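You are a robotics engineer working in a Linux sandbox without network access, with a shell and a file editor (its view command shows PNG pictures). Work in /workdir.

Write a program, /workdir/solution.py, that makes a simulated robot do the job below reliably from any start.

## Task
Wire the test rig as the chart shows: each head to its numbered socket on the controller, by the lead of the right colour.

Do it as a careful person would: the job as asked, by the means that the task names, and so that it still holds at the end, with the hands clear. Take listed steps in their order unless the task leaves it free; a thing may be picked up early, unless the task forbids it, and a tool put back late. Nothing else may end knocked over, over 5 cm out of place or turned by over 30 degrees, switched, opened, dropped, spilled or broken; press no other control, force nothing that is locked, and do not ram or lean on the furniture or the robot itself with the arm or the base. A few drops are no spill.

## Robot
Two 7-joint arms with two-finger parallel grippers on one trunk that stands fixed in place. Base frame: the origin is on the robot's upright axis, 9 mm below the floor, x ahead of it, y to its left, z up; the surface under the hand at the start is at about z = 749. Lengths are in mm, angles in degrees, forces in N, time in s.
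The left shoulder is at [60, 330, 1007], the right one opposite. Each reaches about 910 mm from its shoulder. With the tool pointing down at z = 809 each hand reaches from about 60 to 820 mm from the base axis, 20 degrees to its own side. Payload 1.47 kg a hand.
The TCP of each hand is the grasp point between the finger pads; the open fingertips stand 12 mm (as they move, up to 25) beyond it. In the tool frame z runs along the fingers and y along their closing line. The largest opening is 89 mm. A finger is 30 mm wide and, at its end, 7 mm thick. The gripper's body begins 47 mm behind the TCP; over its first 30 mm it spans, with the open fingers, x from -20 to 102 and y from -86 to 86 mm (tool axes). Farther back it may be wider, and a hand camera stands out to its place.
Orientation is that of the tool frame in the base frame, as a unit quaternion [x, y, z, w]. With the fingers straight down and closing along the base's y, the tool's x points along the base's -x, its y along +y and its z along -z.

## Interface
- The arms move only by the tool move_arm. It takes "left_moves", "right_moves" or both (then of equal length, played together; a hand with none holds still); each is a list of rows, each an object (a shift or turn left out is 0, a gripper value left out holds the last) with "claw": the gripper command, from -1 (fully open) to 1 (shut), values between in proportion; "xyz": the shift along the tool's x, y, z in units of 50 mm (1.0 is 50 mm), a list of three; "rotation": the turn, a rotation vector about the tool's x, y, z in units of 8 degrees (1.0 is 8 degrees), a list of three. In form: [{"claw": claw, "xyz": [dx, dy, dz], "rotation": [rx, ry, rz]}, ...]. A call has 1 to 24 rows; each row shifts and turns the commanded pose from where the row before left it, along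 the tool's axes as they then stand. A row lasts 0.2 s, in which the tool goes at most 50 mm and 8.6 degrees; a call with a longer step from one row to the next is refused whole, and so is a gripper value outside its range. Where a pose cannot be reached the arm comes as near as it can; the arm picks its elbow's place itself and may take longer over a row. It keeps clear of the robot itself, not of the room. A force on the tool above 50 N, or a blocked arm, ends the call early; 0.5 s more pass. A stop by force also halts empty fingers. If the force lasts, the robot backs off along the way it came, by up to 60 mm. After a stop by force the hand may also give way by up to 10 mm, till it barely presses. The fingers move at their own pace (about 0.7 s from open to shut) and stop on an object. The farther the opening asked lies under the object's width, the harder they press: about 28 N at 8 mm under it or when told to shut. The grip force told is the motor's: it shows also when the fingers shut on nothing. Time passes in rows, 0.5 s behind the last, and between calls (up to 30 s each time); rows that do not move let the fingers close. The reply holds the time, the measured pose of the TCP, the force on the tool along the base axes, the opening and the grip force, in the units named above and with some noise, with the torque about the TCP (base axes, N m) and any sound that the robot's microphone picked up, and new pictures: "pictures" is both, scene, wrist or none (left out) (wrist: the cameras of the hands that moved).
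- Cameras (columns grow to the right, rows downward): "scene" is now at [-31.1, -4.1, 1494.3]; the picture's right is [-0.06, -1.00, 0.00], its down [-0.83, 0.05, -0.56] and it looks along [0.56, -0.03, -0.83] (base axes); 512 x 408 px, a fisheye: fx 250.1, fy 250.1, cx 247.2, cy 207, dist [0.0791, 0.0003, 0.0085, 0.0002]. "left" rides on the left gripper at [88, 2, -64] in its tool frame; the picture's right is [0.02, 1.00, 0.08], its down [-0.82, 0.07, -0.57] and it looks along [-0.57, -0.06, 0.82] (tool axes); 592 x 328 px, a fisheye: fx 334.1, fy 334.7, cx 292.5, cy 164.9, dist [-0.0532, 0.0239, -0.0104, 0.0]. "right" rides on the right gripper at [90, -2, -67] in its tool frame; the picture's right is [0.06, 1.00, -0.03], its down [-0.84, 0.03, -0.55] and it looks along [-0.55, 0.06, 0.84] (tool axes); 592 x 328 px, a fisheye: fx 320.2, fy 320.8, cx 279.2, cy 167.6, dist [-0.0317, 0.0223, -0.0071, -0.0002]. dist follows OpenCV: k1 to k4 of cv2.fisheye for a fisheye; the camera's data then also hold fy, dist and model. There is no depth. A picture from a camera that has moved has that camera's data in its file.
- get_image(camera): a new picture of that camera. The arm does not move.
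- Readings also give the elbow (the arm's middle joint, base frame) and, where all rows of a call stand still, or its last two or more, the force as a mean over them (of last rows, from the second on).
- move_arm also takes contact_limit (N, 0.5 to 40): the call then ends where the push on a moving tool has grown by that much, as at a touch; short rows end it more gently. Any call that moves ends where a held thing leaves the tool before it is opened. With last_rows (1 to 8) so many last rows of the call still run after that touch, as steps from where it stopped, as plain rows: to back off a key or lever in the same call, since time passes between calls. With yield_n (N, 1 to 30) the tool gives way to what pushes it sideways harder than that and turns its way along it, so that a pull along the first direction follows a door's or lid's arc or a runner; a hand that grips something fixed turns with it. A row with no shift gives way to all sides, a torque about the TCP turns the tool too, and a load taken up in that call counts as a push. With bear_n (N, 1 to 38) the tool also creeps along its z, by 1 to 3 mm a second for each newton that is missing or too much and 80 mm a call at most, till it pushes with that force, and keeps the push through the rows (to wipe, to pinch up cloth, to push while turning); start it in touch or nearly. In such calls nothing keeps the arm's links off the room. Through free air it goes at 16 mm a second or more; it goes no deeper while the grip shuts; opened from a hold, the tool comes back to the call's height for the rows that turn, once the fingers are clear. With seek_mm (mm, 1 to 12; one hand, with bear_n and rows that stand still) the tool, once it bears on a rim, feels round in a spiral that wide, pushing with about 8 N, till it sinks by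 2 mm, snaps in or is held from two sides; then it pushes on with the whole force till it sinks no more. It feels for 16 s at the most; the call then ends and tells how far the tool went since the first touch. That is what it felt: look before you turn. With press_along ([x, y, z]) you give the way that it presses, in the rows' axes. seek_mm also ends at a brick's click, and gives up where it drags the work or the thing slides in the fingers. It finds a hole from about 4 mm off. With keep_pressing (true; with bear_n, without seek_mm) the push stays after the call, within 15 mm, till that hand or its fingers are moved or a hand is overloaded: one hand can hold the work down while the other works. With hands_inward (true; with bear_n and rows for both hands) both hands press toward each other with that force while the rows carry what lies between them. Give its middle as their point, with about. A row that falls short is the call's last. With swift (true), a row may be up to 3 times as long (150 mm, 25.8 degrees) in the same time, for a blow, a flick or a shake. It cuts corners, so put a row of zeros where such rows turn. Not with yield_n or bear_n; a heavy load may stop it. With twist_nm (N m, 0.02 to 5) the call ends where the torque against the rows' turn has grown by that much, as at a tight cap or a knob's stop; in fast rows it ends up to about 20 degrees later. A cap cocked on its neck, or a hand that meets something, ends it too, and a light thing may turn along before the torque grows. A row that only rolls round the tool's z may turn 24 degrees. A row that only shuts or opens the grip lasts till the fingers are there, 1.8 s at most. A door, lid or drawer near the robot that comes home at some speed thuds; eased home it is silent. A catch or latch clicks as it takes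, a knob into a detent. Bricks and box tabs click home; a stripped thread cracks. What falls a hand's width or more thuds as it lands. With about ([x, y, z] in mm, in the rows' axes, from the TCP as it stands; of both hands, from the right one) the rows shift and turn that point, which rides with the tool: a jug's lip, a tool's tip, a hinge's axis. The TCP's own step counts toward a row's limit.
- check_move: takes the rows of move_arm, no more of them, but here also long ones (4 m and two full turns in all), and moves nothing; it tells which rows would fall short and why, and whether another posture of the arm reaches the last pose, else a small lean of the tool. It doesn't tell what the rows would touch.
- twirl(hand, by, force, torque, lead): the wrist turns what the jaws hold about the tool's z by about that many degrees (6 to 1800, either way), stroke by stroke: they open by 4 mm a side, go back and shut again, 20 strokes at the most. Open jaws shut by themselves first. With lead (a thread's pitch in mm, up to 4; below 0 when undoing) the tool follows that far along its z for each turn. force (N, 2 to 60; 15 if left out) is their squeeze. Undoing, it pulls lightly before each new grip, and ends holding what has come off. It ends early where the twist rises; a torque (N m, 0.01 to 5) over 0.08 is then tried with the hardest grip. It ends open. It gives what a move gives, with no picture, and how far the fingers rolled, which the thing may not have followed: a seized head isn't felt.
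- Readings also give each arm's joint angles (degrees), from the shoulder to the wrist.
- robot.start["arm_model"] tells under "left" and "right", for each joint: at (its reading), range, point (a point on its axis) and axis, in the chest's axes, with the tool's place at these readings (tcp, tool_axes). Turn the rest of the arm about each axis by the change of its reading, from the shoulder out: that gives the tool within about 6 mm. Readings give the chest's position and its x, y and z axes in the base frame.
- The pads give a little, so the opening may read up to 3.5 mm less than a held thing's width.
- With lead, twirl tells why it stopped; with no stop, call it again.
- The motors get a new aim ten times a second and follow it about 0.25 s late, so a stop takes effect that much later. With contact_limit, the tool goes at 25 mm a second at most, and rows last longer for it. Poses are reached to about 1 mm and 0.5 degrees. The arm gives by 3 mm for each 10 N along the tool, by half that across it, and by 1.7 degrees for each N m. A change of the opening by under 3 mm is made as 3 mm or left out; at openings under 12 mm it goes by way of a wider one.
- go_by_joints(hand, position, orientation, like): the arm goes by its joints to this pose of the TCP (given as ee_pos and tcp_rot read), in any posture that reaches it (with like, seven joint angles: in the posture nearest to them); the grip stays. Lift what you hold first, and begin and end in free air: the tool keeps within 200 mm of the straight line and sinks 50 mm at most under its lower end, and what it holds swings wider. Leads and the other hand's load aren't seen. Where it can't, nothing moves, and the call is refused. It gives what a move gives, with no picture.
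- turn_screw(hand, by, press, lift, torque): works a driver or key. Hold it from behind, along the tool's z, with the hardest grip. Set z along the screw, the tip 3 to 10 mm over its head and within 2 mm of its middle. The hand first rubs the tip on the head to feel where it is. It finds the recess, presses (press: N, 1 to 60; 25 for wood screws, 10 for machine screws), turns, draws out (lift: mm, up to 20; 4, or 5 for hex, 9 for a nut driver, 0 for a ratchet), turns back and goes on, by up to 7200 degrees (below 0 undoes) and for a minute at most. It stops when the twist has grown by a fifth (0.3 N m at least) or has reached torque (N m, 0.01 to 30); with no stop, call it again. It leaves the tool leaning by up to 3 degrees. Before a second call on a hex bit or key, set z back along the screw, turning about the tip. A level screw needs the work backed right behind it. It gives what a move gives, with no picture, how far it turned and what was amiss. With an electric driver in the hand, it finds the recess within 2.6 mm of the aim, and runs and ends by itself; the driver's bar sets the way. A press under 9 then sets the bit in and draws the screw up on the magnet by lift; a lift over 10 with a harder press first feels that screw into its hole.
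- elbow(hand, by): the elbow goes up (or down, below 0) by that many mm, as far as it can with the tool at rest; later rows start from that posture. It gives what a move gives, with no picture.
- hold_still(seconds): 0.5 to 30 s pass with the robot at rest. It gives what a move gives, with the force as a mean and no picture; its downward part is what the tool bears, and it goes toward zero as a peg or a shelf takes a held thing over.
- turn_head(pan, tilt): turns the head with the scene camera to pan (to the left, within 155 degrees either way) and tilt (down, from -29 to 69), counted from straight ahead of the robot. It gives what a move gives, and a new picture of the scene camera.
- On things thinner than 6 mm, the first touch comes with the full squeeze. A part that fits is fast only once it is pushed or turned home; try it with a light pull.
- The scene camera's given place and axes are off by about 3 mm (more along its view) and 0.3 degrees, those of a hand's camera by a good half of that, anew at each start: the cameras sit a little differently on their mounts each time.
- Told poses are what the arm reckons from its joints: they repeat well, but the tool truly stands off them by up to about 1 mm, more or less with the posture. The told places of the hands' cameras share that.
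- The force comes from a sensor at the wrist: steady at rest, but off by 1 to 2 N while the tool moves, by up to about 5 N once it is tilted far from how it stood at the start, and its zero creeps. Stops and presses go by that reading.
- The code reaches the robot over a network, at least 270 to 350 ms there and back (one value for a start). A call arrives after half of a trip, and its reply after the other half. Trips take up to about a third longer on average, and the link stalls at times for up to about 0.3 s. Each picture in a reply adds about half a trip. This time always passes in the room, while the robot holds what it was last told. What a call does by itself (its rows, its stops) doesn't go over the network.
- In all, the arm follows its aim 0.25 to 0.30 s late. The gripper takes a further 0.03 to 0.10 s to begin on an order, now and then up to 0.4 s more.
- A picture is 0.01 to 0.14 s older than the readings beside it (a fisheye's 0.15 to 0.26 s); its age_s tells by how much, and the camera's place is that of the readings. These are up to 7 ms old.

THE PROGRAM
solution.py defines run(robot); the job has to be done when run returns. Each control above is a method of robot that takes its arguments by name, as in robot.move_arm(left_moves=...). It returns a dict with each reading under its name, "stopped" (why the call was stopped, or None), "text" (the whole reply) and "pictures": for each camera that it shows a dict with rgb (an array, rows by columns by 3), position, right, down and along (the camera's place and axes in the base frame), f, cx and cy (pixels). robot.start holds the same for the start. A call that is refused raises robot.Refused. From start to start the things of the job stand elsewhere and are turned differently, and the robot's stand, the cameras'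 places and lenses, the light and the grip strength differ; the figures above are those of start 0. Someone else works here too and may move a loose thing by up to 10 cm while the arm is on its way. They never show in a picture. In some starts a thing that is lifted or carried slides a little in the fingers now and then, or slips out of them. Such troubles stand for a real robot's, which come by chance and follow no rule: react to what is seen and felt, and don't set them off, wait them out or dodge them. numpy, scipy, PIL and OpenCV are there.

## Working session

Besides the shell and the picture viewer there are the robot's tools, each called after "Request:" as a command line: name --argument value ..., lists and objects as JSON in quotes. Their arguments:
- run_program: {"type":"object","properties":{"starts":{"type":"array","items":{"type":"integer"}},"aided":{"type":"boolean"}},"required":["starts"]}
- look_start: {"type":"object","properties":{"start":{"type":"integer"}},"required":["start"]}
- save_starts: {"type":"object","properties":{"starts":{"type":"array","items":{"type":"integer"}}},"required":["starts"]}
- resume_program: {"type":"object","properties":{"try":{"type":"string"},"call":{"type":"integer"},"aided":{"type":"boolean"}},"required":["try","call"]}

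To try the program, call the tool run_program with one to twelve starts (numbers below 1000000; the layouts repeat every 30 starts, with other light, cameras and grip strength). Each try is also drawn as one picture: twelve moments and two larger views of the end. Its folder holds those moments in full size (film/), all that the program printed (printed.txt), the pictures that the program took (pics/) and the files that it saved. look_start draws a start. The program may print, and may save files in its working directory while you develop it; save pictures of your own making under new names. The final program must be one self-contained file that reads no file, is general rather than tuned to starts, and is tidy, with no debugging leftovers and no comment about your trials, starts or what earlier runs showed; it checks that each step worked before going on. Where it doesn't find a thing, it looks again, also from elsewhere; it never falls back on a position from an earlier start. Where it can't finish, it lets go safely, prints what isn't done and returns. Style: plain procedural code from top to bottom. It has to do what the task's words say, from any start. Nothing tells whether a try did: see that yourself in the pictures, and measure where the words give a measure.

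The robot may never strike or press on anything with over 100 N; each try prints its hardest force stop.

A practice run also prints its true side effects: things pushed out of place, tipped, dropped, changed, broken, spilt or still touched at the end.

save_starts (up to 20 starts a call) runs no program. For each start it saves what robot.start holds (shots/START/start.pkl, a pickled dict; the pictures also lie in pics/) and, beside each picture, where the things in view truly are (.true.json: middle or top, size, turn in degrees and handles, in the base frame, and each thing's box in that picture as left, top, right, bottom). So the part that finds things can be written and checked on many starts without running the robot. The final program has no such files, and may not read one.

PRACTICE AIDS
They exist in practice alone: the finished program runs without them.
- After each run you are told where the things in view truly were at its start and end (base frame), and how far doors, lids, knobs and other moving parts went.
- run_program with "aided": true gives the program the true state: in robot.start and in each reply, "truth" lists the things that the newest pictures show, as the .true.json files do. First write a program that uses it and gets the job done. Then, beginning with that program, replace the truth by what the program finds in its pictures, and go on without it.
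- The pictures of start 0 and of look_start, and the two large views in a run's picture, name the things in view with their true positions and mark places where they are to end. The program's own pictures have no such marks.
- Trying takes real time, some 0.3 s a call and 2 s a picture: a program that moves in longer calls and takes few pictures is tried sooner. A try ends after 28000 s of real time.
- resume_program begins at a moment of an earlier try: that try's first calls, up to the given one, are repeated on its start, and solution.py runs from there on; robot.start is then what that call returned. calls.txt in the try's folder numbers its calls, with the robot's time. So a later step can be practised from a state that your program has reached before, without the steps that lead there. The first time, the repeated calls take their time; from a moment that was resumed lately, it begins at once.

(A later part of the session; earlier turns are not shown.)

Request:
run_program --starts '[33,40,46,48,13,14,17,19,21,22,23,24]' --aided true

```text
start 33: the program ran to its end; ended at 2154 s after 793 calls; force stops 0; side effects: none; picture: runs/021_start33/film.png
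truly, at the start (base frame, mm): blue lead middle [629.0, -32.0, 742.0]; blue plug middle [600.0, 270.0, 746.0], turned -109.0 degrees; blue plug middle [703.0, -311.0, 745.0], turned 60.0 degrees; red lead middle [422.0, 123.0, 741.0]; red plug middle [398.0, 433.0, 745.0], turned -161.0 degrees; red plug middle [458.0, -193.0, 745.0], turned -172.0 degrees; green lead middle [586.0, 15.0, 742.0]; green plug middle [586.0, 320.0, 745.0], turned 153.0 degrees; green plug middle [630.0, -297.0, 745.0], turned 18.0 degrees; yellow lead middle [525.0, 193.0, 744.0]; yellow plug middle [560.0, 494.0, 745.0], turned -60.0 degrees; yellow plug middle [488.0, -122.0, 745.0], turned -178.0 degrees; white lead middle [579.0, 46.0, 743.0]; white plug middle [506.0, 341.0, 745.0], turned -179.0 degrees; white plug middle [579.0, -260.0, 745.0], turned 7.0 degrees
truly, at the end (base frame, mm): blue lead middle [507.0, 175.0, 774.0]; blue plug middle [597.0, 403.0, 832.0], turned 93.0 degrees; blue plug middle [639.0, -43.0, 799.0], turned -105.0 degrees; red lead middle [531.0, 94.0, 800.0]; red plug middle [603.0, 342.0, 833.0], turned 88.0 degrees; red plug middle [649.0, -152.0, 798.0], turned -84.0 degrees; green lead middle [492.0, 164.0, 788.0]; green plug middle [609.0, 281.0, 832.0], turned 93.0 degrees; green plug middle [634.0, 11.0, 799.0], turned 98.0 degrees; yellow lead middle [516.0, 19.0, 764.0]; yellow plug middle [614.0, 220.0, 833.0], turned -82.0 degrees; yellow plug middle [654.0, -206.0, 798.0], turned -85.0 degrees; white lead middle [515.0, 13.0, 772.0]; white plug middle [620.0, 159.0, 833.0], turned -74.0 degrees; white plug middle [644.0, -98.0, 799.0], turned -96.0 degrees; cold cap middle [488.0, 712.0, 745.0], turned -84.0 degrees

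start 40: the program ran to its end; ended at 1780 s after 638 calls; force stops 0; side effects: none; picture: runs/021_start40/film.png
truly, at the start (base frame, mm): blue lead middle [603.0, 25.0, 742.0]; blue plug middle [605.0, 319.0, 743.0], turned -126.0 degrees; blue plug middle [582.0, -280.0, 743.0], turned -35.0 degrees; red lead middle [404.0, 159.0, 739.0]; red plug middle [353.0, 469.0, 743.0], turned -169.0 degrees; red plug middle [383.0, -150.0, 743.0], turned -178.0 degrees; green lead middle [569.0, 97.0, 739.0]; green plug middle [587.0, 401.0, 743.0], turned 174.0 degrees; green plug middle [601.0, -216.0, 743.0], turned -4.0 degrees; yellow lead middle [470.0, 252.0, 740.0]; yellow plug middle [496.0, 543.0, 743.0], turned 29.0 degrees; yellow plug middle [461.0, -53.0, 744.0], turned -143.0 degrees; white lead middle [494.0, 162.0, 739.0]; white plug middle [453.0, 478.0, 743.0], turned -140.0 degrees; white plug middle [498.0, -165.0, 743.0], turned -10.0 degrees
truly, at the end (base frame, mm): blue lead middle [514.0, 244.0, 776.0]; blue plug middle [619.0, 488.0, 831.0], turned 97.0 degrees; blue plug middle [620.0, 39.0, 797.0], turned -88.0 degrees; red lead middle [510.0, 176.0, 771.0]; red plug middle [619.0, 426.0, 831.0], turned 44.0 degrees; red plug middle [621.0, -70.0, 797.0], turned -96.0 degrees; green lead middle [509.0, 170.0, 768.0]; green plug middle [619.0, 364.0, 831.0], turned 91.0 degrees; green plug middle [620.0, 93.0, 797.0], turned 94.0 degrees; yellow lead middle [508.0, 99.0, 771.0]; yellow plug middle [619.0, 302.0, 831.0], turned 74.0 degrees; yellow plug middle [621.0, -125.0, 797.0], turned -97.0 degrees; white lead middle [486.0, 97.0, 766.0]; white plug middle [620.0, 241.0, 831.0], turned 79.0 degrees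; white plug middle [620.0, -15.0, 797.0], turned -91.0 degrees; cold cap middle [519.0, 804.0, 743.0], turned -92.0 degrees

start 46: the program ran to its end; ended at 1273 s after 485 calls; force stops 0; side effects: none; picture: runs/021_start46/film.png
truly, at the start (base frame, mm): blue lead middle [606.0, -14.0, 747.0]; blue plug middle [655.0, 305.0, 751.0], turned 169.0 degrees; blue plug middle [610.0, -335.0, 751.0], turned 11.0 degrees; red lead middle [444.0, 10.0, 744.0]; red plug middle [464.0, 306.0, 751.0], turned -12.0 degrees; red plug middle [473.0, -290.0, 751.0], turned 160.0 degrees; green lead middle [675.0, 169.0, 747.0]; green plug middle [703.0, 486.0, 751.0], turned 169.0 degrees; green plug middle [663.0, -145.0, 751.0], turned 12.0 degrees; yellow lead middle [526.0, 1.0, 748.0]; yellow plug middle [497.0, 279.0, 752.0], turned 178.0 degrees; yellow plug middle [579.0, -276.0, 751.0], turned 175.0 degrees; white lead middle [567.0, 163.0, 748.0]; white plug middle [559.0, 475.0, 751.0], turned -170.0 degrees; white plug middle [541.0, -134.0, 751.0], turned 5.0 degrees
truly, at the end (base frame, mm): blue lead middle [610.0, 178.0, 776.0]; blue plug middle [731.0, 417.0, 838.0], turned 42.0 degrees; blue plug middle [711.0, -30.0, 805.0], turned -102.0 degrees; red lead middle [611.0, 117.0, 781.0]; red plug middle [728.0, 356.0, 838.0], turned -80.0 degrees; red plug middle [706.0, -138.0, 805.0], turned -97.0 degrees; green lead middle [579.0, 143.0, 774.0]; green plug middle [726.0, 296.0, 838.0], turned 92.0 degrees; green plug middle [714.0, 24.0, 805.0], turned 89.0 degrees; yellow lead middle [585.0, 25.0, 778.0]; yellow plug middle [723.0, 235.0, 838.0], turned -91.0 degrees; yellow plug middle [704.0, -192.0, 805.0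], turned -97.0 degrees; white lead middle [593.0, 108.0, 775.0]; white plug middle [720.0, 175.0, 839.0], turned 81.0 degrees; white plug middle [707.0, -84.0, 806.0], turned 84.0 degrees; cold cap middle [677.0, 710.0, 752.0], turned -37.0 degrees

start 48: the program ran to its end; ended at 1779 s after 652 calls; force stops 0; side effects: none; picture: runs/021_start48/film.png
truly, at the start (base frame, mm): blue lead middle [475.0, -20.0, 737.0]; blue plug middle [458.0, 278.0, 741.0], turned -153.0 degrees; blue plug middle [459.0, -333.0, 741.0], turned 172.0 degrees; red lead middle [374.0, 6.0, 737.0]; red plug middle [357.0, 335.0, 741.0], turned 3.0 degrees; red plug middle [383.0, -323.0, 741.0], turned -175.0 degrees; green lead middle [462.0, 57.0, 738.0]; green plug middle [419.0, 383.0, 741.0], turned -173.0 degrees; green plug middle [501.0, -269.0, 741.0], turned 5.0 degrees; yellow lead middle [311.0, 29.0, 738.0]; yellow plug middle [303.0, 328.0, 741.0], turned -142.0 degrees; yellow plug middle [303.0, -267.0, 741.0], turned -34.0 degrees; white lead middle [436.0, 185.0, 782.0]; white plug middle [331.0, 423.0, 741.0], turned -177.0 degrees; white plug middle [594.0, 153.0, 764.0], turned 157.0 degrees
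truly, at the end (base frame, mm): blue lead middle [395.0, 147.0, 765.0]; blue plug middle [482.0, 384.0, 826.0], turned 133.0 degrees; blue plug middle [517.0, -61.0, 794.0], turned 87.0 degrees; red lead middle [419.0, 79.0, 770.0]; red plug middle [487.0, 324.0, 826.0], turned -81.0 degrees; red plug middle [525.0, -167.0, 793.0], turned -85.0 degrees; green lead middle [387.0, 59.0, 767.0]; green plug middle [492.0, 264.0, 826.0], turned -68.0 degrees; green plug middle [513.0, -8.0, 793.0], turned -90.0 degrees; yellow lead middle [392.0, -4.0, 761.0]; yellow plug middle [496.0, 205.0, 826.0], turned 71.0 degrees; yellow plug middle [530.0, -221.0, 793.0], turned -98.0 degrees; white lead middle [401.0, 57.0, 766.0]; white plug middle [501.0, 145.0, 826.0], turned 58.0 degrees; white plug middle [521.0, -114.0, 794.0], turned -89.0 degrees; cold cap middle [395.0, 679.0, 741.0], turned -92.0 degrees

start 13: the program ran to its end; ended at 1327 s after 492 calls; force stops 0; side effects: none; picture: runs/021_start13/film.png
truly, at the start (base frame, mm): blue lead middle [567.0, 47.0, 752.0]; blue plug middle [579.0, 339.0, 756.0], turned -24.0 degrees; blue plug middle [537.0, -243.0, 756.0], turned -159.0 degrees; red lead middle [375.0, 98.0, 751.0]; red plug middle [404.0, 407.0, 756.0], turned -7.0 degrees; red plug middle [387.0, -198.0, 756.0], turned -160.0 degrees; green lead middle [615.0, 24.0, 752.0]; green plug middle [664.0, 338.0, 756.0], turned 175.0 degrees; green plug middle [588.0, -293.0, 756.0], turned -23.0 degrees; yellow lead middle [495.0, 162.0, 752.0]; yellow plug middle [568.0, 464.0, 756.0], turned -167.0 degrees; yellow plug middle [484.0, -151.0, 756.0], turned -7.0 degrees; white lead middle [478.0, 116.0, 754.0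]; white plug middle [511.0, 402.0, 756.0], turned -117.0 degrees; white plug middle [429.0, -202.0, 756.0], turned -15.0 degrees
truly, at the end (base frame, mm): blue lead middle [533.0, 180.0, 777.0]; blue plug middle [673.0, 389.0, 843.0], turned 45.0 degrees; blue plug middle [630.0, -57.0, 809.0], turned -100.0 degrees; red lead middle [540.0, 97.0, 784.0]; red plug middle [666.0, 328.0, 843.0], turned -81.0 degrees; red plug middle [618.0, -165.0, 809.0], turned -110.0 degrees; green lead middle [520.0, 127.0, 778.0]; green plug middle [660.0, 268.0, 843.0], turned -88.0 degrees; green plug middle [635.0, -3.0, 809.0], turned -91.0 degrees; yellow lead middle [526.0, 23.0, 775.0]; yellow plug middle [655.0, 207.0, 843.0], turned 74.0 degrees; yellow plug middle [614.0, -219.0, 809.0], turned 99.0 degrees; white lead middle [518.0, 71.0, 777.0]; white plug middle [649.0, 146.0, 843.0], turned 77.0 degrees; white plug middle [624.0, -111.0, 809.0], turned -100.0 degrees

start 14: the program ran to its end; ended at 1559 s after 590 calls; force stops 0; side effects: none; picture: runs/021_start14/film.png
truly, at the start (base frame, mm): blue lead middle [509.0, -62.0, 735.0]; blue plug middle [462.0, 237.0, 739.0], turned -133.0 degrees; blue plug middle [463.0, -363.0, 739.0], turned 174.0 degrees; red lead middle [358.0, 123.0, 735.0]; red plug middle [399.0, 442.0, 739.0], turned -21.0 degrees; red plug middle [309.0, -177.0, 739.0], turned -147.0 degrees; green lead middle [541.0, 15.0, 735.0]; green plug middle [531.0, 333.0, 739.0], turned -11.0 degrees; green plug middle [554.0, -298.0, 739.0], turned -175.0 degrees; yellow lead middle [433.0, -68.0, 735.0]; yellow plug middle [413.0, 226.0, 739.0], turned 27.0 degrees; yellow plug middle [442.0,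 -389.0, 739.0], turned 3.0 degrees; white lead middle [387.0, 42.0, 736.0]; white plug middle [411.0, 330.0, 739.0], turned -56.0 degrees; white plug middle [385.0, -270.0, 739.0], turned -27.0 degrees
truly, at the end (base frame, mm): blue lead middle [452.0, 128.0, 759.0]; blue plug middle [543.0, 373.0, 821.0], turned -56.0 degrees; blue plug middle [573.0, -69.0, 789.0], turned -100.0 degrees; red lead middle [454.0, 76.0, 769.0]; red plug middle [547.0, 316.0, 821.0], turned -71.0 degrees; red plug middle [579.0, -171.0, 789.0], turned -101.0 degrees; green lead middle [425.0, 82.0, 762.0]; green plug middle [551.0, 259.0, 821.0], turned -90.0 degrees; green plug middle [569.0, -19.0, 789.0], turned 91.0 degrees; yellow lead middle [451.0, -7.0, 759.0]; yellow plug middle [555.0, 201.0, 821.0], turned 70.0 degrees; yellow plug middle [582.0, -222.0, 789.0], turned -88.0 degrees; white lead middle [433.0, 8.0, 756.0]; white plug middle [558.0, 145.0, 821.0], turned 75.0 degrees; white plug middle [576.0, -120.0, 789.0], turned -149.0 degrees

start 17: the program ran to its end; ended at 1544 s after 558 calls; force stops 0; side effects: none; picture: runs/021_start17/film.png
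truly, at the start (base frame, mm): blue lead middle [356.0, -90.0, 739.0]; blue plug middle [401.0, 224.0, 742.0], turned -16.0 degrees; blue plug middle [347.0, -404.0, 742.0], turned -159.0 degrees; red lead middle [291.0, 48.0, 738.0]; red plug middle [287.0, 362.0, 742.0], turned 6.0 degrees; red plug middle [241.0, -231.0, 742.0], turned 155.0 degrees; green lead middle [449.0, -63.0, 738.0]; green plug middle [499.0, 225.0, 742.0], turned -171.0 degrees; green plug middle [395.0, -347.0, 742.0], turned -30.0 degrees; yellow lead middle [323.0, -22.0, 739.0]; yellow plug middle [334.0, 261.0, 742.0], turned -146.0 degrees; yellow plug middle [287.0, -316.0, 742.0], turned -17.0 degrees; white lead middle [380.0, 77.0, 738.0]; white plug middle [366.0, 382.0, 742.0], turned -129.0 degrees; white plug middle [436.0, -227.0, 742.0], turned 54.0 degrees
truly, at the end (base frame, mm): blue lead middle [421.0, 99.0, 763.0]; blue plug middle [512.0, 339.0, 828.0], turned -68.0 degrees; blue plug middle [531.0, -107.0, 795.0], turned -87.0 degrees; red lead middle [418.0, 34.0, 777.0]; red plug middle [514.0, 279.0, 828.0], turned -71.0 degrees; red plug middle [535.0, -214.0, 794.0], turned -87.0 degrees; green lead middle [418.0, 42.0, 764.0]; green plug middle [516.0, 218.0, 828.0], turned 89.0 degrees; green plug middle [529.0, -54.0, 794.0], turned 73.0 degrees; yellow lead middle [408.0, -44.0, 762.0]; yellow plug middle [520.0, 159.0, 828.0], turned 83.0 degrees; yellow plug middle [538.0, -267.0, 794.0], turned 107.0 degrees; white lead middle [435.0, -45.0, 758.0]; white plug middle [522.0, 98.0, 828.0], turned 87.0 degrees; white plug middle [533.0, -161.0, 794.0], turned 98.0 degrees; thumb nut middle [369.0, 637.0, 741.0], turned -28.0 degrees

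start 19: the program ran to its end; ended at 1617 s after 595 calls; force stops 0; side effects: none; picture: runs/021_start19/film.png
truly, at the start (base frame, mm): blue lead middle [489.0, 20.0, 739.0]; blue plug middle [455.0, 308.0, 743.0], turned -130.0 degrees; blue plug middle [503.0, -292.0, 743.0], turned 133.0 degrees; red lead middle [332.0, 92.0, 739.0]; red plug middle [290.0, 380.0, 743.0], turned -16.0 degrees; red plug middle [326.0, -183.0, 743.0], turned -144.0 degrees; green lead middle [436.0, 34.0, 739.0]; green plug middle [355.0, 348.0, 743.0], turned -148.0 degrees; green plug middle [448.0, -288.0, 743.0], turned 9.0 degrees; yellow lead middle [408.0, -38.0, 740.0]; yellow plug middle [370.0, 258.0, 744.0], turned 29.0 degrees; yellow plug middle [353.0, -321.0, 743.0], turned 179.0 degrees; white lead middle [442.0, 149.0, 739.0]; white plug middle [403.0, 467.0, 743.0], turned -158.0 degrees; white plug middle [490.0, -174.0, 743.0], turned 9.0 degrees
truly, at the end (base frame, mm): blue lead middle [396.0, 129.0, 762.0]; blue plug middle [487.0, 372.0, 828.0], turned 88.0 degrees; blue plug middle [515.0, -72.0, 795.0], turned -90.0 degrees; red lead middle [400.0, 59.0, 767.0]; red plug middle [491.0, 314.0, 827.0], turned -71.0 degrees; red plug middle [522.0, -176.0, 794.0], turned -92.0 degrees; green lead middle [375.0, 71.0, 769.0]; green plug middle [494.0, 255.0, 827.0], turned -80.0 degrees; green plug middle [512.0, -20.0, 796.0], turned -86.0 degrees; yellow lead middle [390.0, -18.0, 764.0]; yellow plug middle [497.0, 196.0, 827.0], turned -72.0 degrees; yellow plug middle [525.0, -229.0, 795.0], turned -90.0 degrees; white lead middle [369.0, 6.0, 767.0]; white plug middle [502.0, 137.0, 828.0], turned -81.0 degrees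; white plug middle [519.0, -124.0, 795.0], turned -78.0 degrees; cold cap middle [397.0, 670.0, 743.0], turned -51.0 degrees

start 21: the program ran to its end; ended at 2168 s after 765 calls; force stops 0; side effects: none; picture: runs/021_start21/film.png
truly, at the start (base frame, mm): blue lead middle [556.0, 160.0, 734.0]; blue plug middle [568.0, 462.0, 738.0], turned -49.0 degrees; blue plug middle [592.0, -155.0, 738.0], turned -171.0 degrees; red lead middle [405.0, 57.0, 735.0]; red plug middle [348.0, 328.0, 738.0], turned -113.0 degrees; red plug middle [403.0, -253.0, 738.0], turned -16.0 degrees; green lead middle [489.0, -44.0, 734.0]; green plug middle [526.0, 276.0, 738.0], turned 174.0 degrees; green plug middle [450.0, -364.0, 738.0], turned -28.0 degrees; yellow lead middle [535.0, -68.0, 734.0]; yellow plug middle [479.0, 257.0, 738.0], turned 9.0 degrees; yellow plug middle [542.0, -393.0, 738.0], turned -21.0 degrees; white lead middle [420.0, 15.0, 734.0]; white plug middle [423.0, 325.0, 738.0], turned 171.0 degrees; white plug middle [442.0, -304.0, 738.0], turned 3.0 degrees
truly, at the end (base frame, mm): blue lead middle [497.0, 121.0, 765.0]; blue plug middle [550.0, 387.0, 826.0], turned -72.0 degrees; blue plug middle [597.0, -59.0, 792.0], turned -84.0 degrees; red lead middle [484.0, 70.0, 759.0]; red plug middle [556.0, 326.0, 826.0], turned 88.0 degrees; red plug middle [608.0, -167.0, 792.0], turned -97.0 degrees; green lead middle [449.0, 74.0, 756.0]; green plug middle [563.0, 265.0, 826.0], turned -81.0 degrees; green plug middle [591.0, -5.0, 792.0], turned -85.0 degrees; yellow lead middle [486.0, 14.0, 770.0]; yellow plug middle [569.0, 204.0, 826.0], turned 94.0 degrees; yellow plug middle [614.0, -221.0, 792.0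], turned -96.0 degrees; white lead middle [455.0, 32.0, 760.0]; white plug middle [576.0, 142.0, 826.0], turned 83.0 degrees; white plug middle [602.0, -113.0, 792.0], turned 99.0 degrees; thumb nut middle [394.0, 709.0, 737.0], turned -63.0 degrees

start 22: the program ran to its end; ended at 1584 s after 586 calls; force stops 0; side effects: none; picture: runs/021_start22/film.png
truly, at the start (base frame, mm): blue lead middle [560.0, 73.0, 742.0]; blue plug middle [491.0, 373.0, 746.0], turned -16.0 degrees; blue plug middle [604.0, -232.0, 746.0], turned -145.0 degrees; red lead middle [445.0, 238.0, 744.0]; red plug middle [467.0, 537.0, 746.0], turned 177.0 degrees; red plug middle [399.0, -51.0, 746.0], turned 157.0 degrees; green lead middle [594.0, 88.0, 742.0]; green plug middle [590.0, 390.0, 746.0], turned -47.0 degrees; green plug middle [512.0, -215.0, 746.0], turned -27.0 degrees; yellow lead middle [453.0, 26.0, 742.0]; yellow plug middle [456.0, 355.0, 746.0], turned -1.0 degrees; yellow plug middle [446.0, -304.0, 746.0], turned 179.0 degrees; white lead middle [534.0, 214.0, 742.0]; white plug middle [538.0, 543.0, 746.0], turned 180.0 degrees; white plug middle [536.0, -116.0, 746.0], turned 0.0 degrees
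truly, at the end (base frame, mm): blue lead middle [523.0, 212.0, 775.0]; blue plug middle [615.0, 467.0, 833.0], turned -69.0 degrees; blue plug middle [661.0, 22.0, 799.0], turned 93.0 degrees; red lead middle [544.0, 165.0, 773.0]; red plug middle [621.0, 407.0, 833.0], turned 88.0 degrees; red plug middle [672.0, -85.0, 799.0], turned -90.0 degrees; green lead middle [513.0, 179.0, 773.0]; green plug middle [627.0, 346.0, 833.0], turned -87.0 degrees; green plug middle [655.0, 76.0, 799.0], turned 93.0 degrees; yellow lead middle [552.0, 87.0, 773.0]; yellow plug middle [634.0, 285.0, 833.0], turned 94.0 degrees; yellow plug middle [678.0, -139.0, 799.0], turned -83.0 degrees; white lead middle [519.0, 118.0, 771.0]; white plug middle [640.0, 225.0, 833.0], turned -76.0 degrees; white plug middle [666.0, -31.0, 799.0], turned -87.0 degrees; thumb nut middle [426.0, 775.0, 745.0], turned -75.0 degrees

start 23: the program ran to its end; ended at 1877 s after 700 calls; force stops 0; side effects: none; picture: runs/021_start23/film.png
truly, at the start (base frame, mm): blue lead middle [477.0, 21.0, 738.0]; blue plug middle [446.0, 340.0, 741.0], turned -173.0 degrees; blue plug middle [475.0, -287.0, 741.0], turned -46.0 degrees; red lead middle [289.0, 30.0, 737.0]; red plug middle [311.0, 324.0, 741.0], turned -35.0 degrees; red plug middle [261.0, -280.0, 741.0], turned -176.0 degrees; green lead middle [490.0, 95.0, 738.0]; green plug middle [497.0, 422.0, 741.0], turned 175.0 degrees; green plug middle [467.0, -230.0, 741.0], turned -2.0 degrees; yellow lead middle [408.0, 27.0, 737.0]; yellow plug middle [355.0, 323.0, 741.0], turned -175.0 degrees; yellow plug middle [416.0, -267.0, 741.0], turned 154.0 degrees; white lead middle [467.0, 115.0, 739.0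]; white plug middle [415.0, 437.0, 741.0], turned -173.0 degrees; white plug middle [501.0, -208.0, 741.0], turned 4.0 degrees
truly, at the end (base frame, mm): blue lead middle [437.0, 117.0, 773.0]; blue plug middle [526.0, 367.0, 825.0], turned -43.0 degrees; blue plug middle [533.0, -78.0, 792.0], turned -93.0 degrees; red lead middle [428.0, 65.0, 761.0]; red plug middle [526.0, 309.0, 825.0], turned -75.0 degrees; red plug middle [534.0, -182.0, 793.0], turned -92.0 degrees; green lead middle [446.0, 47.0, 775.0]; green plug middle [528.0, 249.0, 825.0], turned 87.0 degrees; green plug middle [532.0, -25.0, 793.0], turned 95.0 degrees; yellow lead middle [421.0, -23.0, 760.0]; yellow plug middle [529.0, 191.0, 826.0], turned 98.0 degrees; yellow plug middle [535.0, -235.0, 793.0], turned 112.0 degrees; white lead middle [421.0, -72.0, 763.0]; white plug middle [529.0, 132.0, 825.0], turned -98.0 degrees; white plug middle [532.0, -130.0, 792.0], turned 93.0 degrees

start 24: the program ran to its end; ended at 1249 s after 468 calls; force stops 0; side effects: none; picture: runs/021_start24/film.png
truly, at the start (base frame, mm): blue lead middle [421.0, 63.0, 750.0]; blue plug middle [455.0, 350.0, 753.0], turned -176.0 degrees; blue plug middle [499.0, -235.0, 753.0], turned 6.0 degrees; red lead middle [301.0, 92.0, 751.0]; red plug middle [344.0, 407.0, 753.0], turned -16.0 degrees; red plug middle [232.0, -204.0, 753.0], turned 145.0 degrees; green lead middle [413.0, -33.0, 750.0]; green plug middle [490.0, 243.0, 753.0], turned -167.0 degrees; green plug middle [371.0, -336.0, 753.0], turned -172.0 degrees; yellow lead middle [322.0, -79.0, 750.0]; yellow plug middle [311.0, 250.0, 753.0], turned -179.0 degrees; yellow plug middle [328.0, -408.0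, 753.0], turned 2.0 degrees; white lead middle [331.0, -16.0, 753.0]; white plug middle [352.0, 265.0, 753.0], turned -26.0 degrees; white plug middle [284.0, -283.0, 753.0], turned 155.0 degrees
truly, at the end (base frame, mm): blue lead middle [387.0, 102.0, 773.0]; blue plug middle [503.0, 322.0, 839.0], turned -73.0 degrees; blue plug middle [504.0, -125.0, 806.0], turned -94.0 degrees; red lead middle [402.0, 23.0, 781.0]; red plug middle [504.0, 262.0, 839.0], turned -77.0 degrees; red plug middle [504.0, -232.0, 805.0], turned -96.0 degrees; green lead middle [388.0, 13.0, 776.0]; green plug middle [504.0, 202.0, 839.0], turned -86.0 degrees; green plug middle [504.0, -72.0, 806.0], turned -92.0 degrees; yellow lead middle [375.0, -71.0, 776.0]; yellow plug middle [503.0, 141.0, 839.0], turned -75.0 degrees; yellow plug middle [504.0, -285.0, 806.0], turned -94.0 degrees; white lead middle [350.0, -30.0, 777.0]; white plug middle [504.0, 82.0, 839.0], turned -79.0 degrees; white plug middle [504.0, -178.0, 806.0], turned -96.0 degrees; cold cap middle [481.0, 645.0, 753.0], turned -89.0 degrees
```

```bash
cd /workdir; cp -r src src_v5; grep END runs/021_*/log.txt | sed 's/runs.021_//; s/.log.txt//'; cat runs/021_*/log.txt | grep '!' | grep -v snap | sed -E 's/^ *[0-9.]+ +//; s/row [0-9]+/row/g; s/(left|right) hand/hand/g; s/wound.*/wound/' | cut -c1-150 | sort | uniq -c | sort -rn; cat runs/021_*/printed.txt | head
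```

```text
start13:1327.1 END [] steps 15
start14:1558.8 END [] steps 18
start17:1544.2 END [] steps 18
start19:1616.8 END [] steps 19
start21:2167.7 END [] steps 24
start22:1583.5 END [] steps 19
start23:1877.3 END [] steps 22
start24:1248.5 END [] steps 13
start33:2154.2 END [] steps 26
start40:1780.3 END [] steps 20
start46:1273.2 END [] steps 13
start48:1778.6 END [] steps 21
     11 ! wound
     11 ! unwound
      5 ! shift_lead ['stopped in row (hand): the force on the tool changed by as much as was asked']
      3 ! lift_lead ['stopped in row (hand): the force on the tool changed by as much as was asked']
      2 ! touch_down ['stopped in row (hand): the force on the tool changed by as much as was asked']
      2 ! lay_down ['stopped in row (hand): the force on the tool changed by as much as was asked']
      1 ! do_step ['the right tool went since the first touch: [5.1, -0.3, -3.4]']
      1 ! do_step ['the right tool went since the first touch: [5.0, -1.5, -0.7]']
      1 ! do_step ['the right tool went since the first touch: [4.8, 0.4, -5.1]']
      1 ! do_step ['the right tool went since the first touch: [3.8, -0.9, -6.3]']
      1 ! do_step ['the left tool went since the first touch: [4.6, -1.1, -6.7]']
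      1 ! do_step ['the left tool went since the first touch: [4.2, 1.2, -5.2]', 'stopped in row (hand): it sank and bears again, or is held from two sides']
      1 ! do_step ['the left tool went since the first touch: [0.3, -1.7, 6.5]']
      1 ! do_step ['stopped in row (hand): the held thing left the tool']
```

View /workdir/runs/021_start21/film.png

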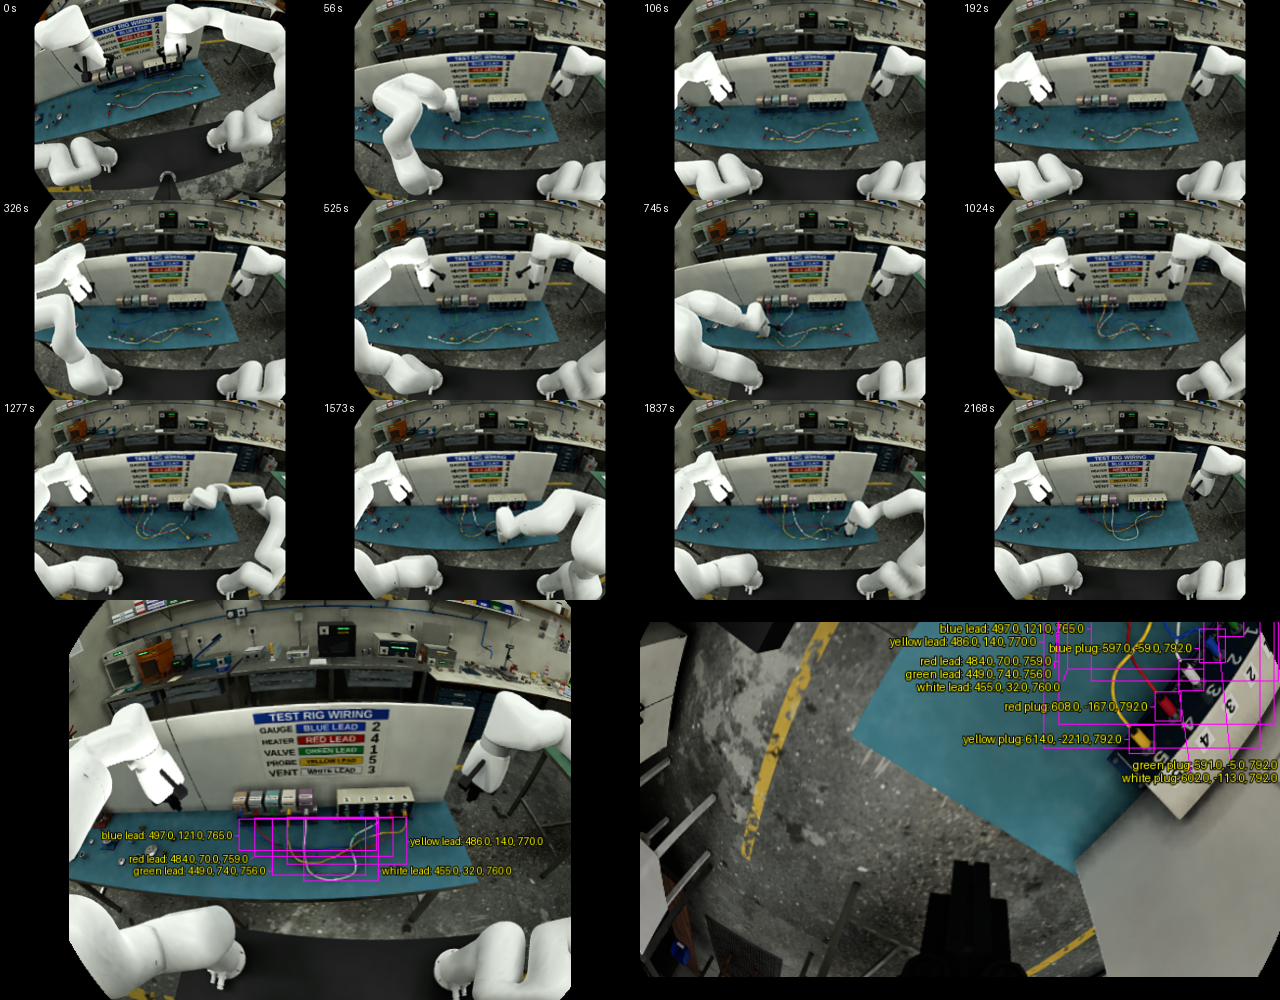

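```bash
cd /workdir && for r in runs/021_*; do grep -B7 -A1 -E 'stuck|left the tool' $r/log.txt | grep -E 'grip|front|pushed|stuck|home|left the|first touch' | sed -E "s|^ *|${r#runs/021_start} |; s/ \[-?[0-9.]+, -?[0-9.]+, -?[0-9.]+, -?[0-9.]+, -?[0-9.]+, -?[0-9.]+, -?[0-9.]+\]$//; s/angles.*//" | cut -c1-150; done; cat runs/021_*/log.txt | grep -o 'pushed [0-9]* snap True' | sort | uniq -c; cat runs/021_*/log.txt | grep -E 'front hole None' | awk '{print $5}' | sort | uniq -c; grep -h ' wound' runs/021_*/log.txt | cut -c1-90
```

```text
21 1201.3 grip 13.5 held [-7.9  0.1 14.3] 
21 1219.2 front hole [-0.   0.2  0.2] 0.0
21 1226.8 pushed 14 snap False [0.1, 0.1] lean 0.8
21 1226.8 stuck [-16.3  -0.4   0.3]
21 1250.8     ! do_step ['the right tool went since the first touch: [5.1, -0.3, -3.4]']
21 1288.6 pushed 38 snap False [-0.5, -0.2, 0.4, 1.9, 7.0, 3.7, -1.5, -1.4, 1.6, 1.5, 2.2, -0.8, -1.1] lean 16.1
21 1288.6 stuck [  0.1  -0.1 -22.3]
21 1929.2 grip 13.5 held [-8.  -0.5 15.6] 
21 1949.2 front hole [-0.   0.2  1.2] 0.0
21 1957.0 pushed 14 snap False [0.1, 0.8] lean 0.4
21 1957.0 stuck [-13.6   0.7  -0.9]
21 1980.8     ! do_step ['the right tool went since the first touch: [5.0, -1.5, -0.7]']
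21 2018.8 pushed 38 snap False [-0.2, 1.6, 3.7, 1.2, 0.9, 2.4, -1.4, -1.5, 1.7, 2.1, 2.2, -1.2, -1.2] lean 12.3
21 2018.8 stuck [  1.1  -0.4 -14.5]
23 1466.8 grip 13.3 held [-8.  -0.9 18.2] 
23 1489.4 front hole [ 0.  -0.5 -0.2] 0.0
23 1497.0 pushed 14 snap False [6.9, 0.0] lean 1.5
23 1497.0 stuck [-4.5  0.4 -2.2]
23 1521.5     ! do_step ['the right tool went since the first touch: [3.8, -0.9, -6.3]']
23 1558.9 pushed 38 snap False [-0.1, 0.0, 0.8, 0.1, -0.4, -0.5, 0.5, -1.8, 2.1, 1.9, 2.3, -1.0, -1.2] lean 11.8
23 1558.9 stuck [  2.1   0.2 -16.1]
24 682.9 grip 13.6 held [-8.1  0.8 23.8] 
24 701.9 front hole None 0.0
24 704.9 front hole [-0.   0.2  0.2] 30.0
24 715.1 pushed 14 snap False [3.7, 0.2] lean 1.1
24 715.1 stuck [-8.5  0.3 -0.4]
24 733.9     ! do_step ['the left tool went since the first touch: [4.2, 1.2, -5.2]', 'stopped in row 4 (left hand): it sank and bears again, or is he
33 1351.5 grip 13.7 held [-8.9 -0.1 23.4] 
33 1368.7 front hole None 0.0
33 1371.7 front hole [ 0.2 -2.2  1. ] 30.0
33 1381.5 pushed 14 snap False [4.1, 0.0] lean 1.5
33 1381.5 stuck [-7.5 -0.3 -1.7]
33 1405.7     ! do_step ['the left tool went since the first touch: [0.3, -1.7, 6.5]']
33 1442.8 pushed 38 snap False [-0.7, -0.1, -0.2, -0.4, 1.3, 7.6, -1.7, -1.2, 1.5, 1.8, 2.0, -0.8, -1.2] lean 20.3
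33 1442.8 stuck [  0.9  -1.5 -10.2]
33 1762.5     ! do_step ['stopped in row 2 (right hand): the held thing left the tool']
33 1762.5 grip 0.0 held [-5.5 -3.5 32.4] 
46 556.9 grip 13.7 held [-7.8  0.4 23.1] 
46 575.6 front hole [0.  0.7 0.5] 0.0
46 583.1 pushed 14 snap False [2.6, -0.5] lean 2.1
46 583.1 stuck [-9.8  0.4 -0.7]
46 607.2     ! do_step ['the left tool went since the first touch: [4.6, -1.1, -6.7]']
46 644.1 pushed 38 snap False [-0.5, -0.1, -0.4, -0.0, -0.3, 1.6, 1.1, 0.2, 2.4, 2.2, 2.3, -1.0, -1.5] lean 15.2
46 644.1 stuck [ 1.  -0.2 -9.2]
46 1159.5 grip 13.7 held [-8.5  0.1 23.3] 
46 1176.9 front hole [-0.  -0.7  0. ] 0.0
46 1184.3 pushed 14 snap False [3.3, 0.1] lean 1.1
46 1184.3 stuck [-9.2  0.5 -1.6]
46 1208.5     ! do_step ['the right tool went since the first touch: [4.8, 0.4, -5.1]']
     33 pushed 14 snap True
     69 pushed 20 snap True
     15 pushed 26 snap True
      3 pushed 32 snap True
      8 0.0
 163.7   ! wound [113.4, 1.0, -134.0, 98.0, 0.7, 82.5, -146.2]
 167.4   ! wound [113.3, 0.2, -133.3, 97.3, 0.0, 83.1, -145.5]
 325.9   ! wound [54.7, 6.9, -83.9, 99.0, -172.7, -80.0, 35.2]
 190.1   ! wound [-122.5, 37.5, 117.0, 108.0, -33.1, 91.1, -114.5]
   0.0   ! wound [-45.0, -15.0, 6.3, 111.5, 1.6, 83.4, 140.9]
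 134.0   ! wound [128.8, 20.3, -156.1, 117.2, 8.2, 81.8, -144.4]
 891.3   ! wound [-123.5, 43.4, 126.4, 115.7, -33.8, 92.7, -104.7]
2040.2   ! wound [-133.0, 13.1, 139.5, 108.9, -8.7, 81.3, -116.6]
 202.8   ! wound [119.9, 5.1, -153.8, 104.3, 2.5, 80.3, -154.3]
 571.6   ! wound [-123.0, 27.5, 107.8, 103.3, -26.1, 86.0, -131.3]
 672.7   ! wound [-147.3, 10.2, 120.2, 104.6, -8.5, 80.7, -145.2]
```

```bash
cd /workdir && for r in runs/021_*; do grep -B4 -E 'pushed 14 snap False' $r/log.txt | grep -E 'sight_socket' | sed -E "s|^ *|${r#runs/021_start} |" | cut -c1-150; done; echo; cat runs/021_*/log.txt | grep -B4 'snap True' | grep sight_socket | grep -o 'tilt [0-9]*' | sort -k2 -n | uniq -c | tr '\n' ' '
```

```text
21 1219.2   pic 141 sight_socket white plug [588.0, -115.0, 786.0] tilt 95 in tool [-12.9   0.8  20.5]
21 1949.2   pic 212 sight_socket blue plug [583.0, -61.0, 785.0] tilt 109 in tool [-13.5   0.7  22.4]
23 1489.4   pic 179 sight_socket green plug [508.0, -26.0, 789.0] tilt 108 in tool [-6.5 -0.5 22.2]
24 701.9   pic 91 sight_socket yellow plug [481.0, 141.0, 842.0] tilt 99 in tool [-7.9 -0.5 19.9]
24 704.9   pic 92 sight_socket yellow plug [480.0, 91.0, 872.0] tilt 100 in tool [-7.3  0.2 20. ]
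33 1368.7   pic 165 sight_socket green plug [585.0, 279.0, 837.0] tilt 103 in tool [-6.5  0.4 19.8]
33 1371.7   pic 166 sight_socket green plug [589.0, 231.0, 866.0] tilt 103 in tool [-6.7  0.2 19.4]
46 575.6   pic 79 sight_socket yellow plug [701.0, 235.0, 842.0] tilt 98 in tool [-7.1 -0.  20.7]
46 1176.9   pic 138 sight_socket white plug [687.0, -83.0, 809.0] tilt 99 in tool [-6.  -0.3 21.2]

      1 tilt 84       3 tilt 86       1 tilt 87       1 tilt 88       2 tilt 89       2 tilt 90      53 tilt 91      38 tilt 92       9 tilt 93       1 tilt 94       6 tilt 95       1 tilt 96 
```

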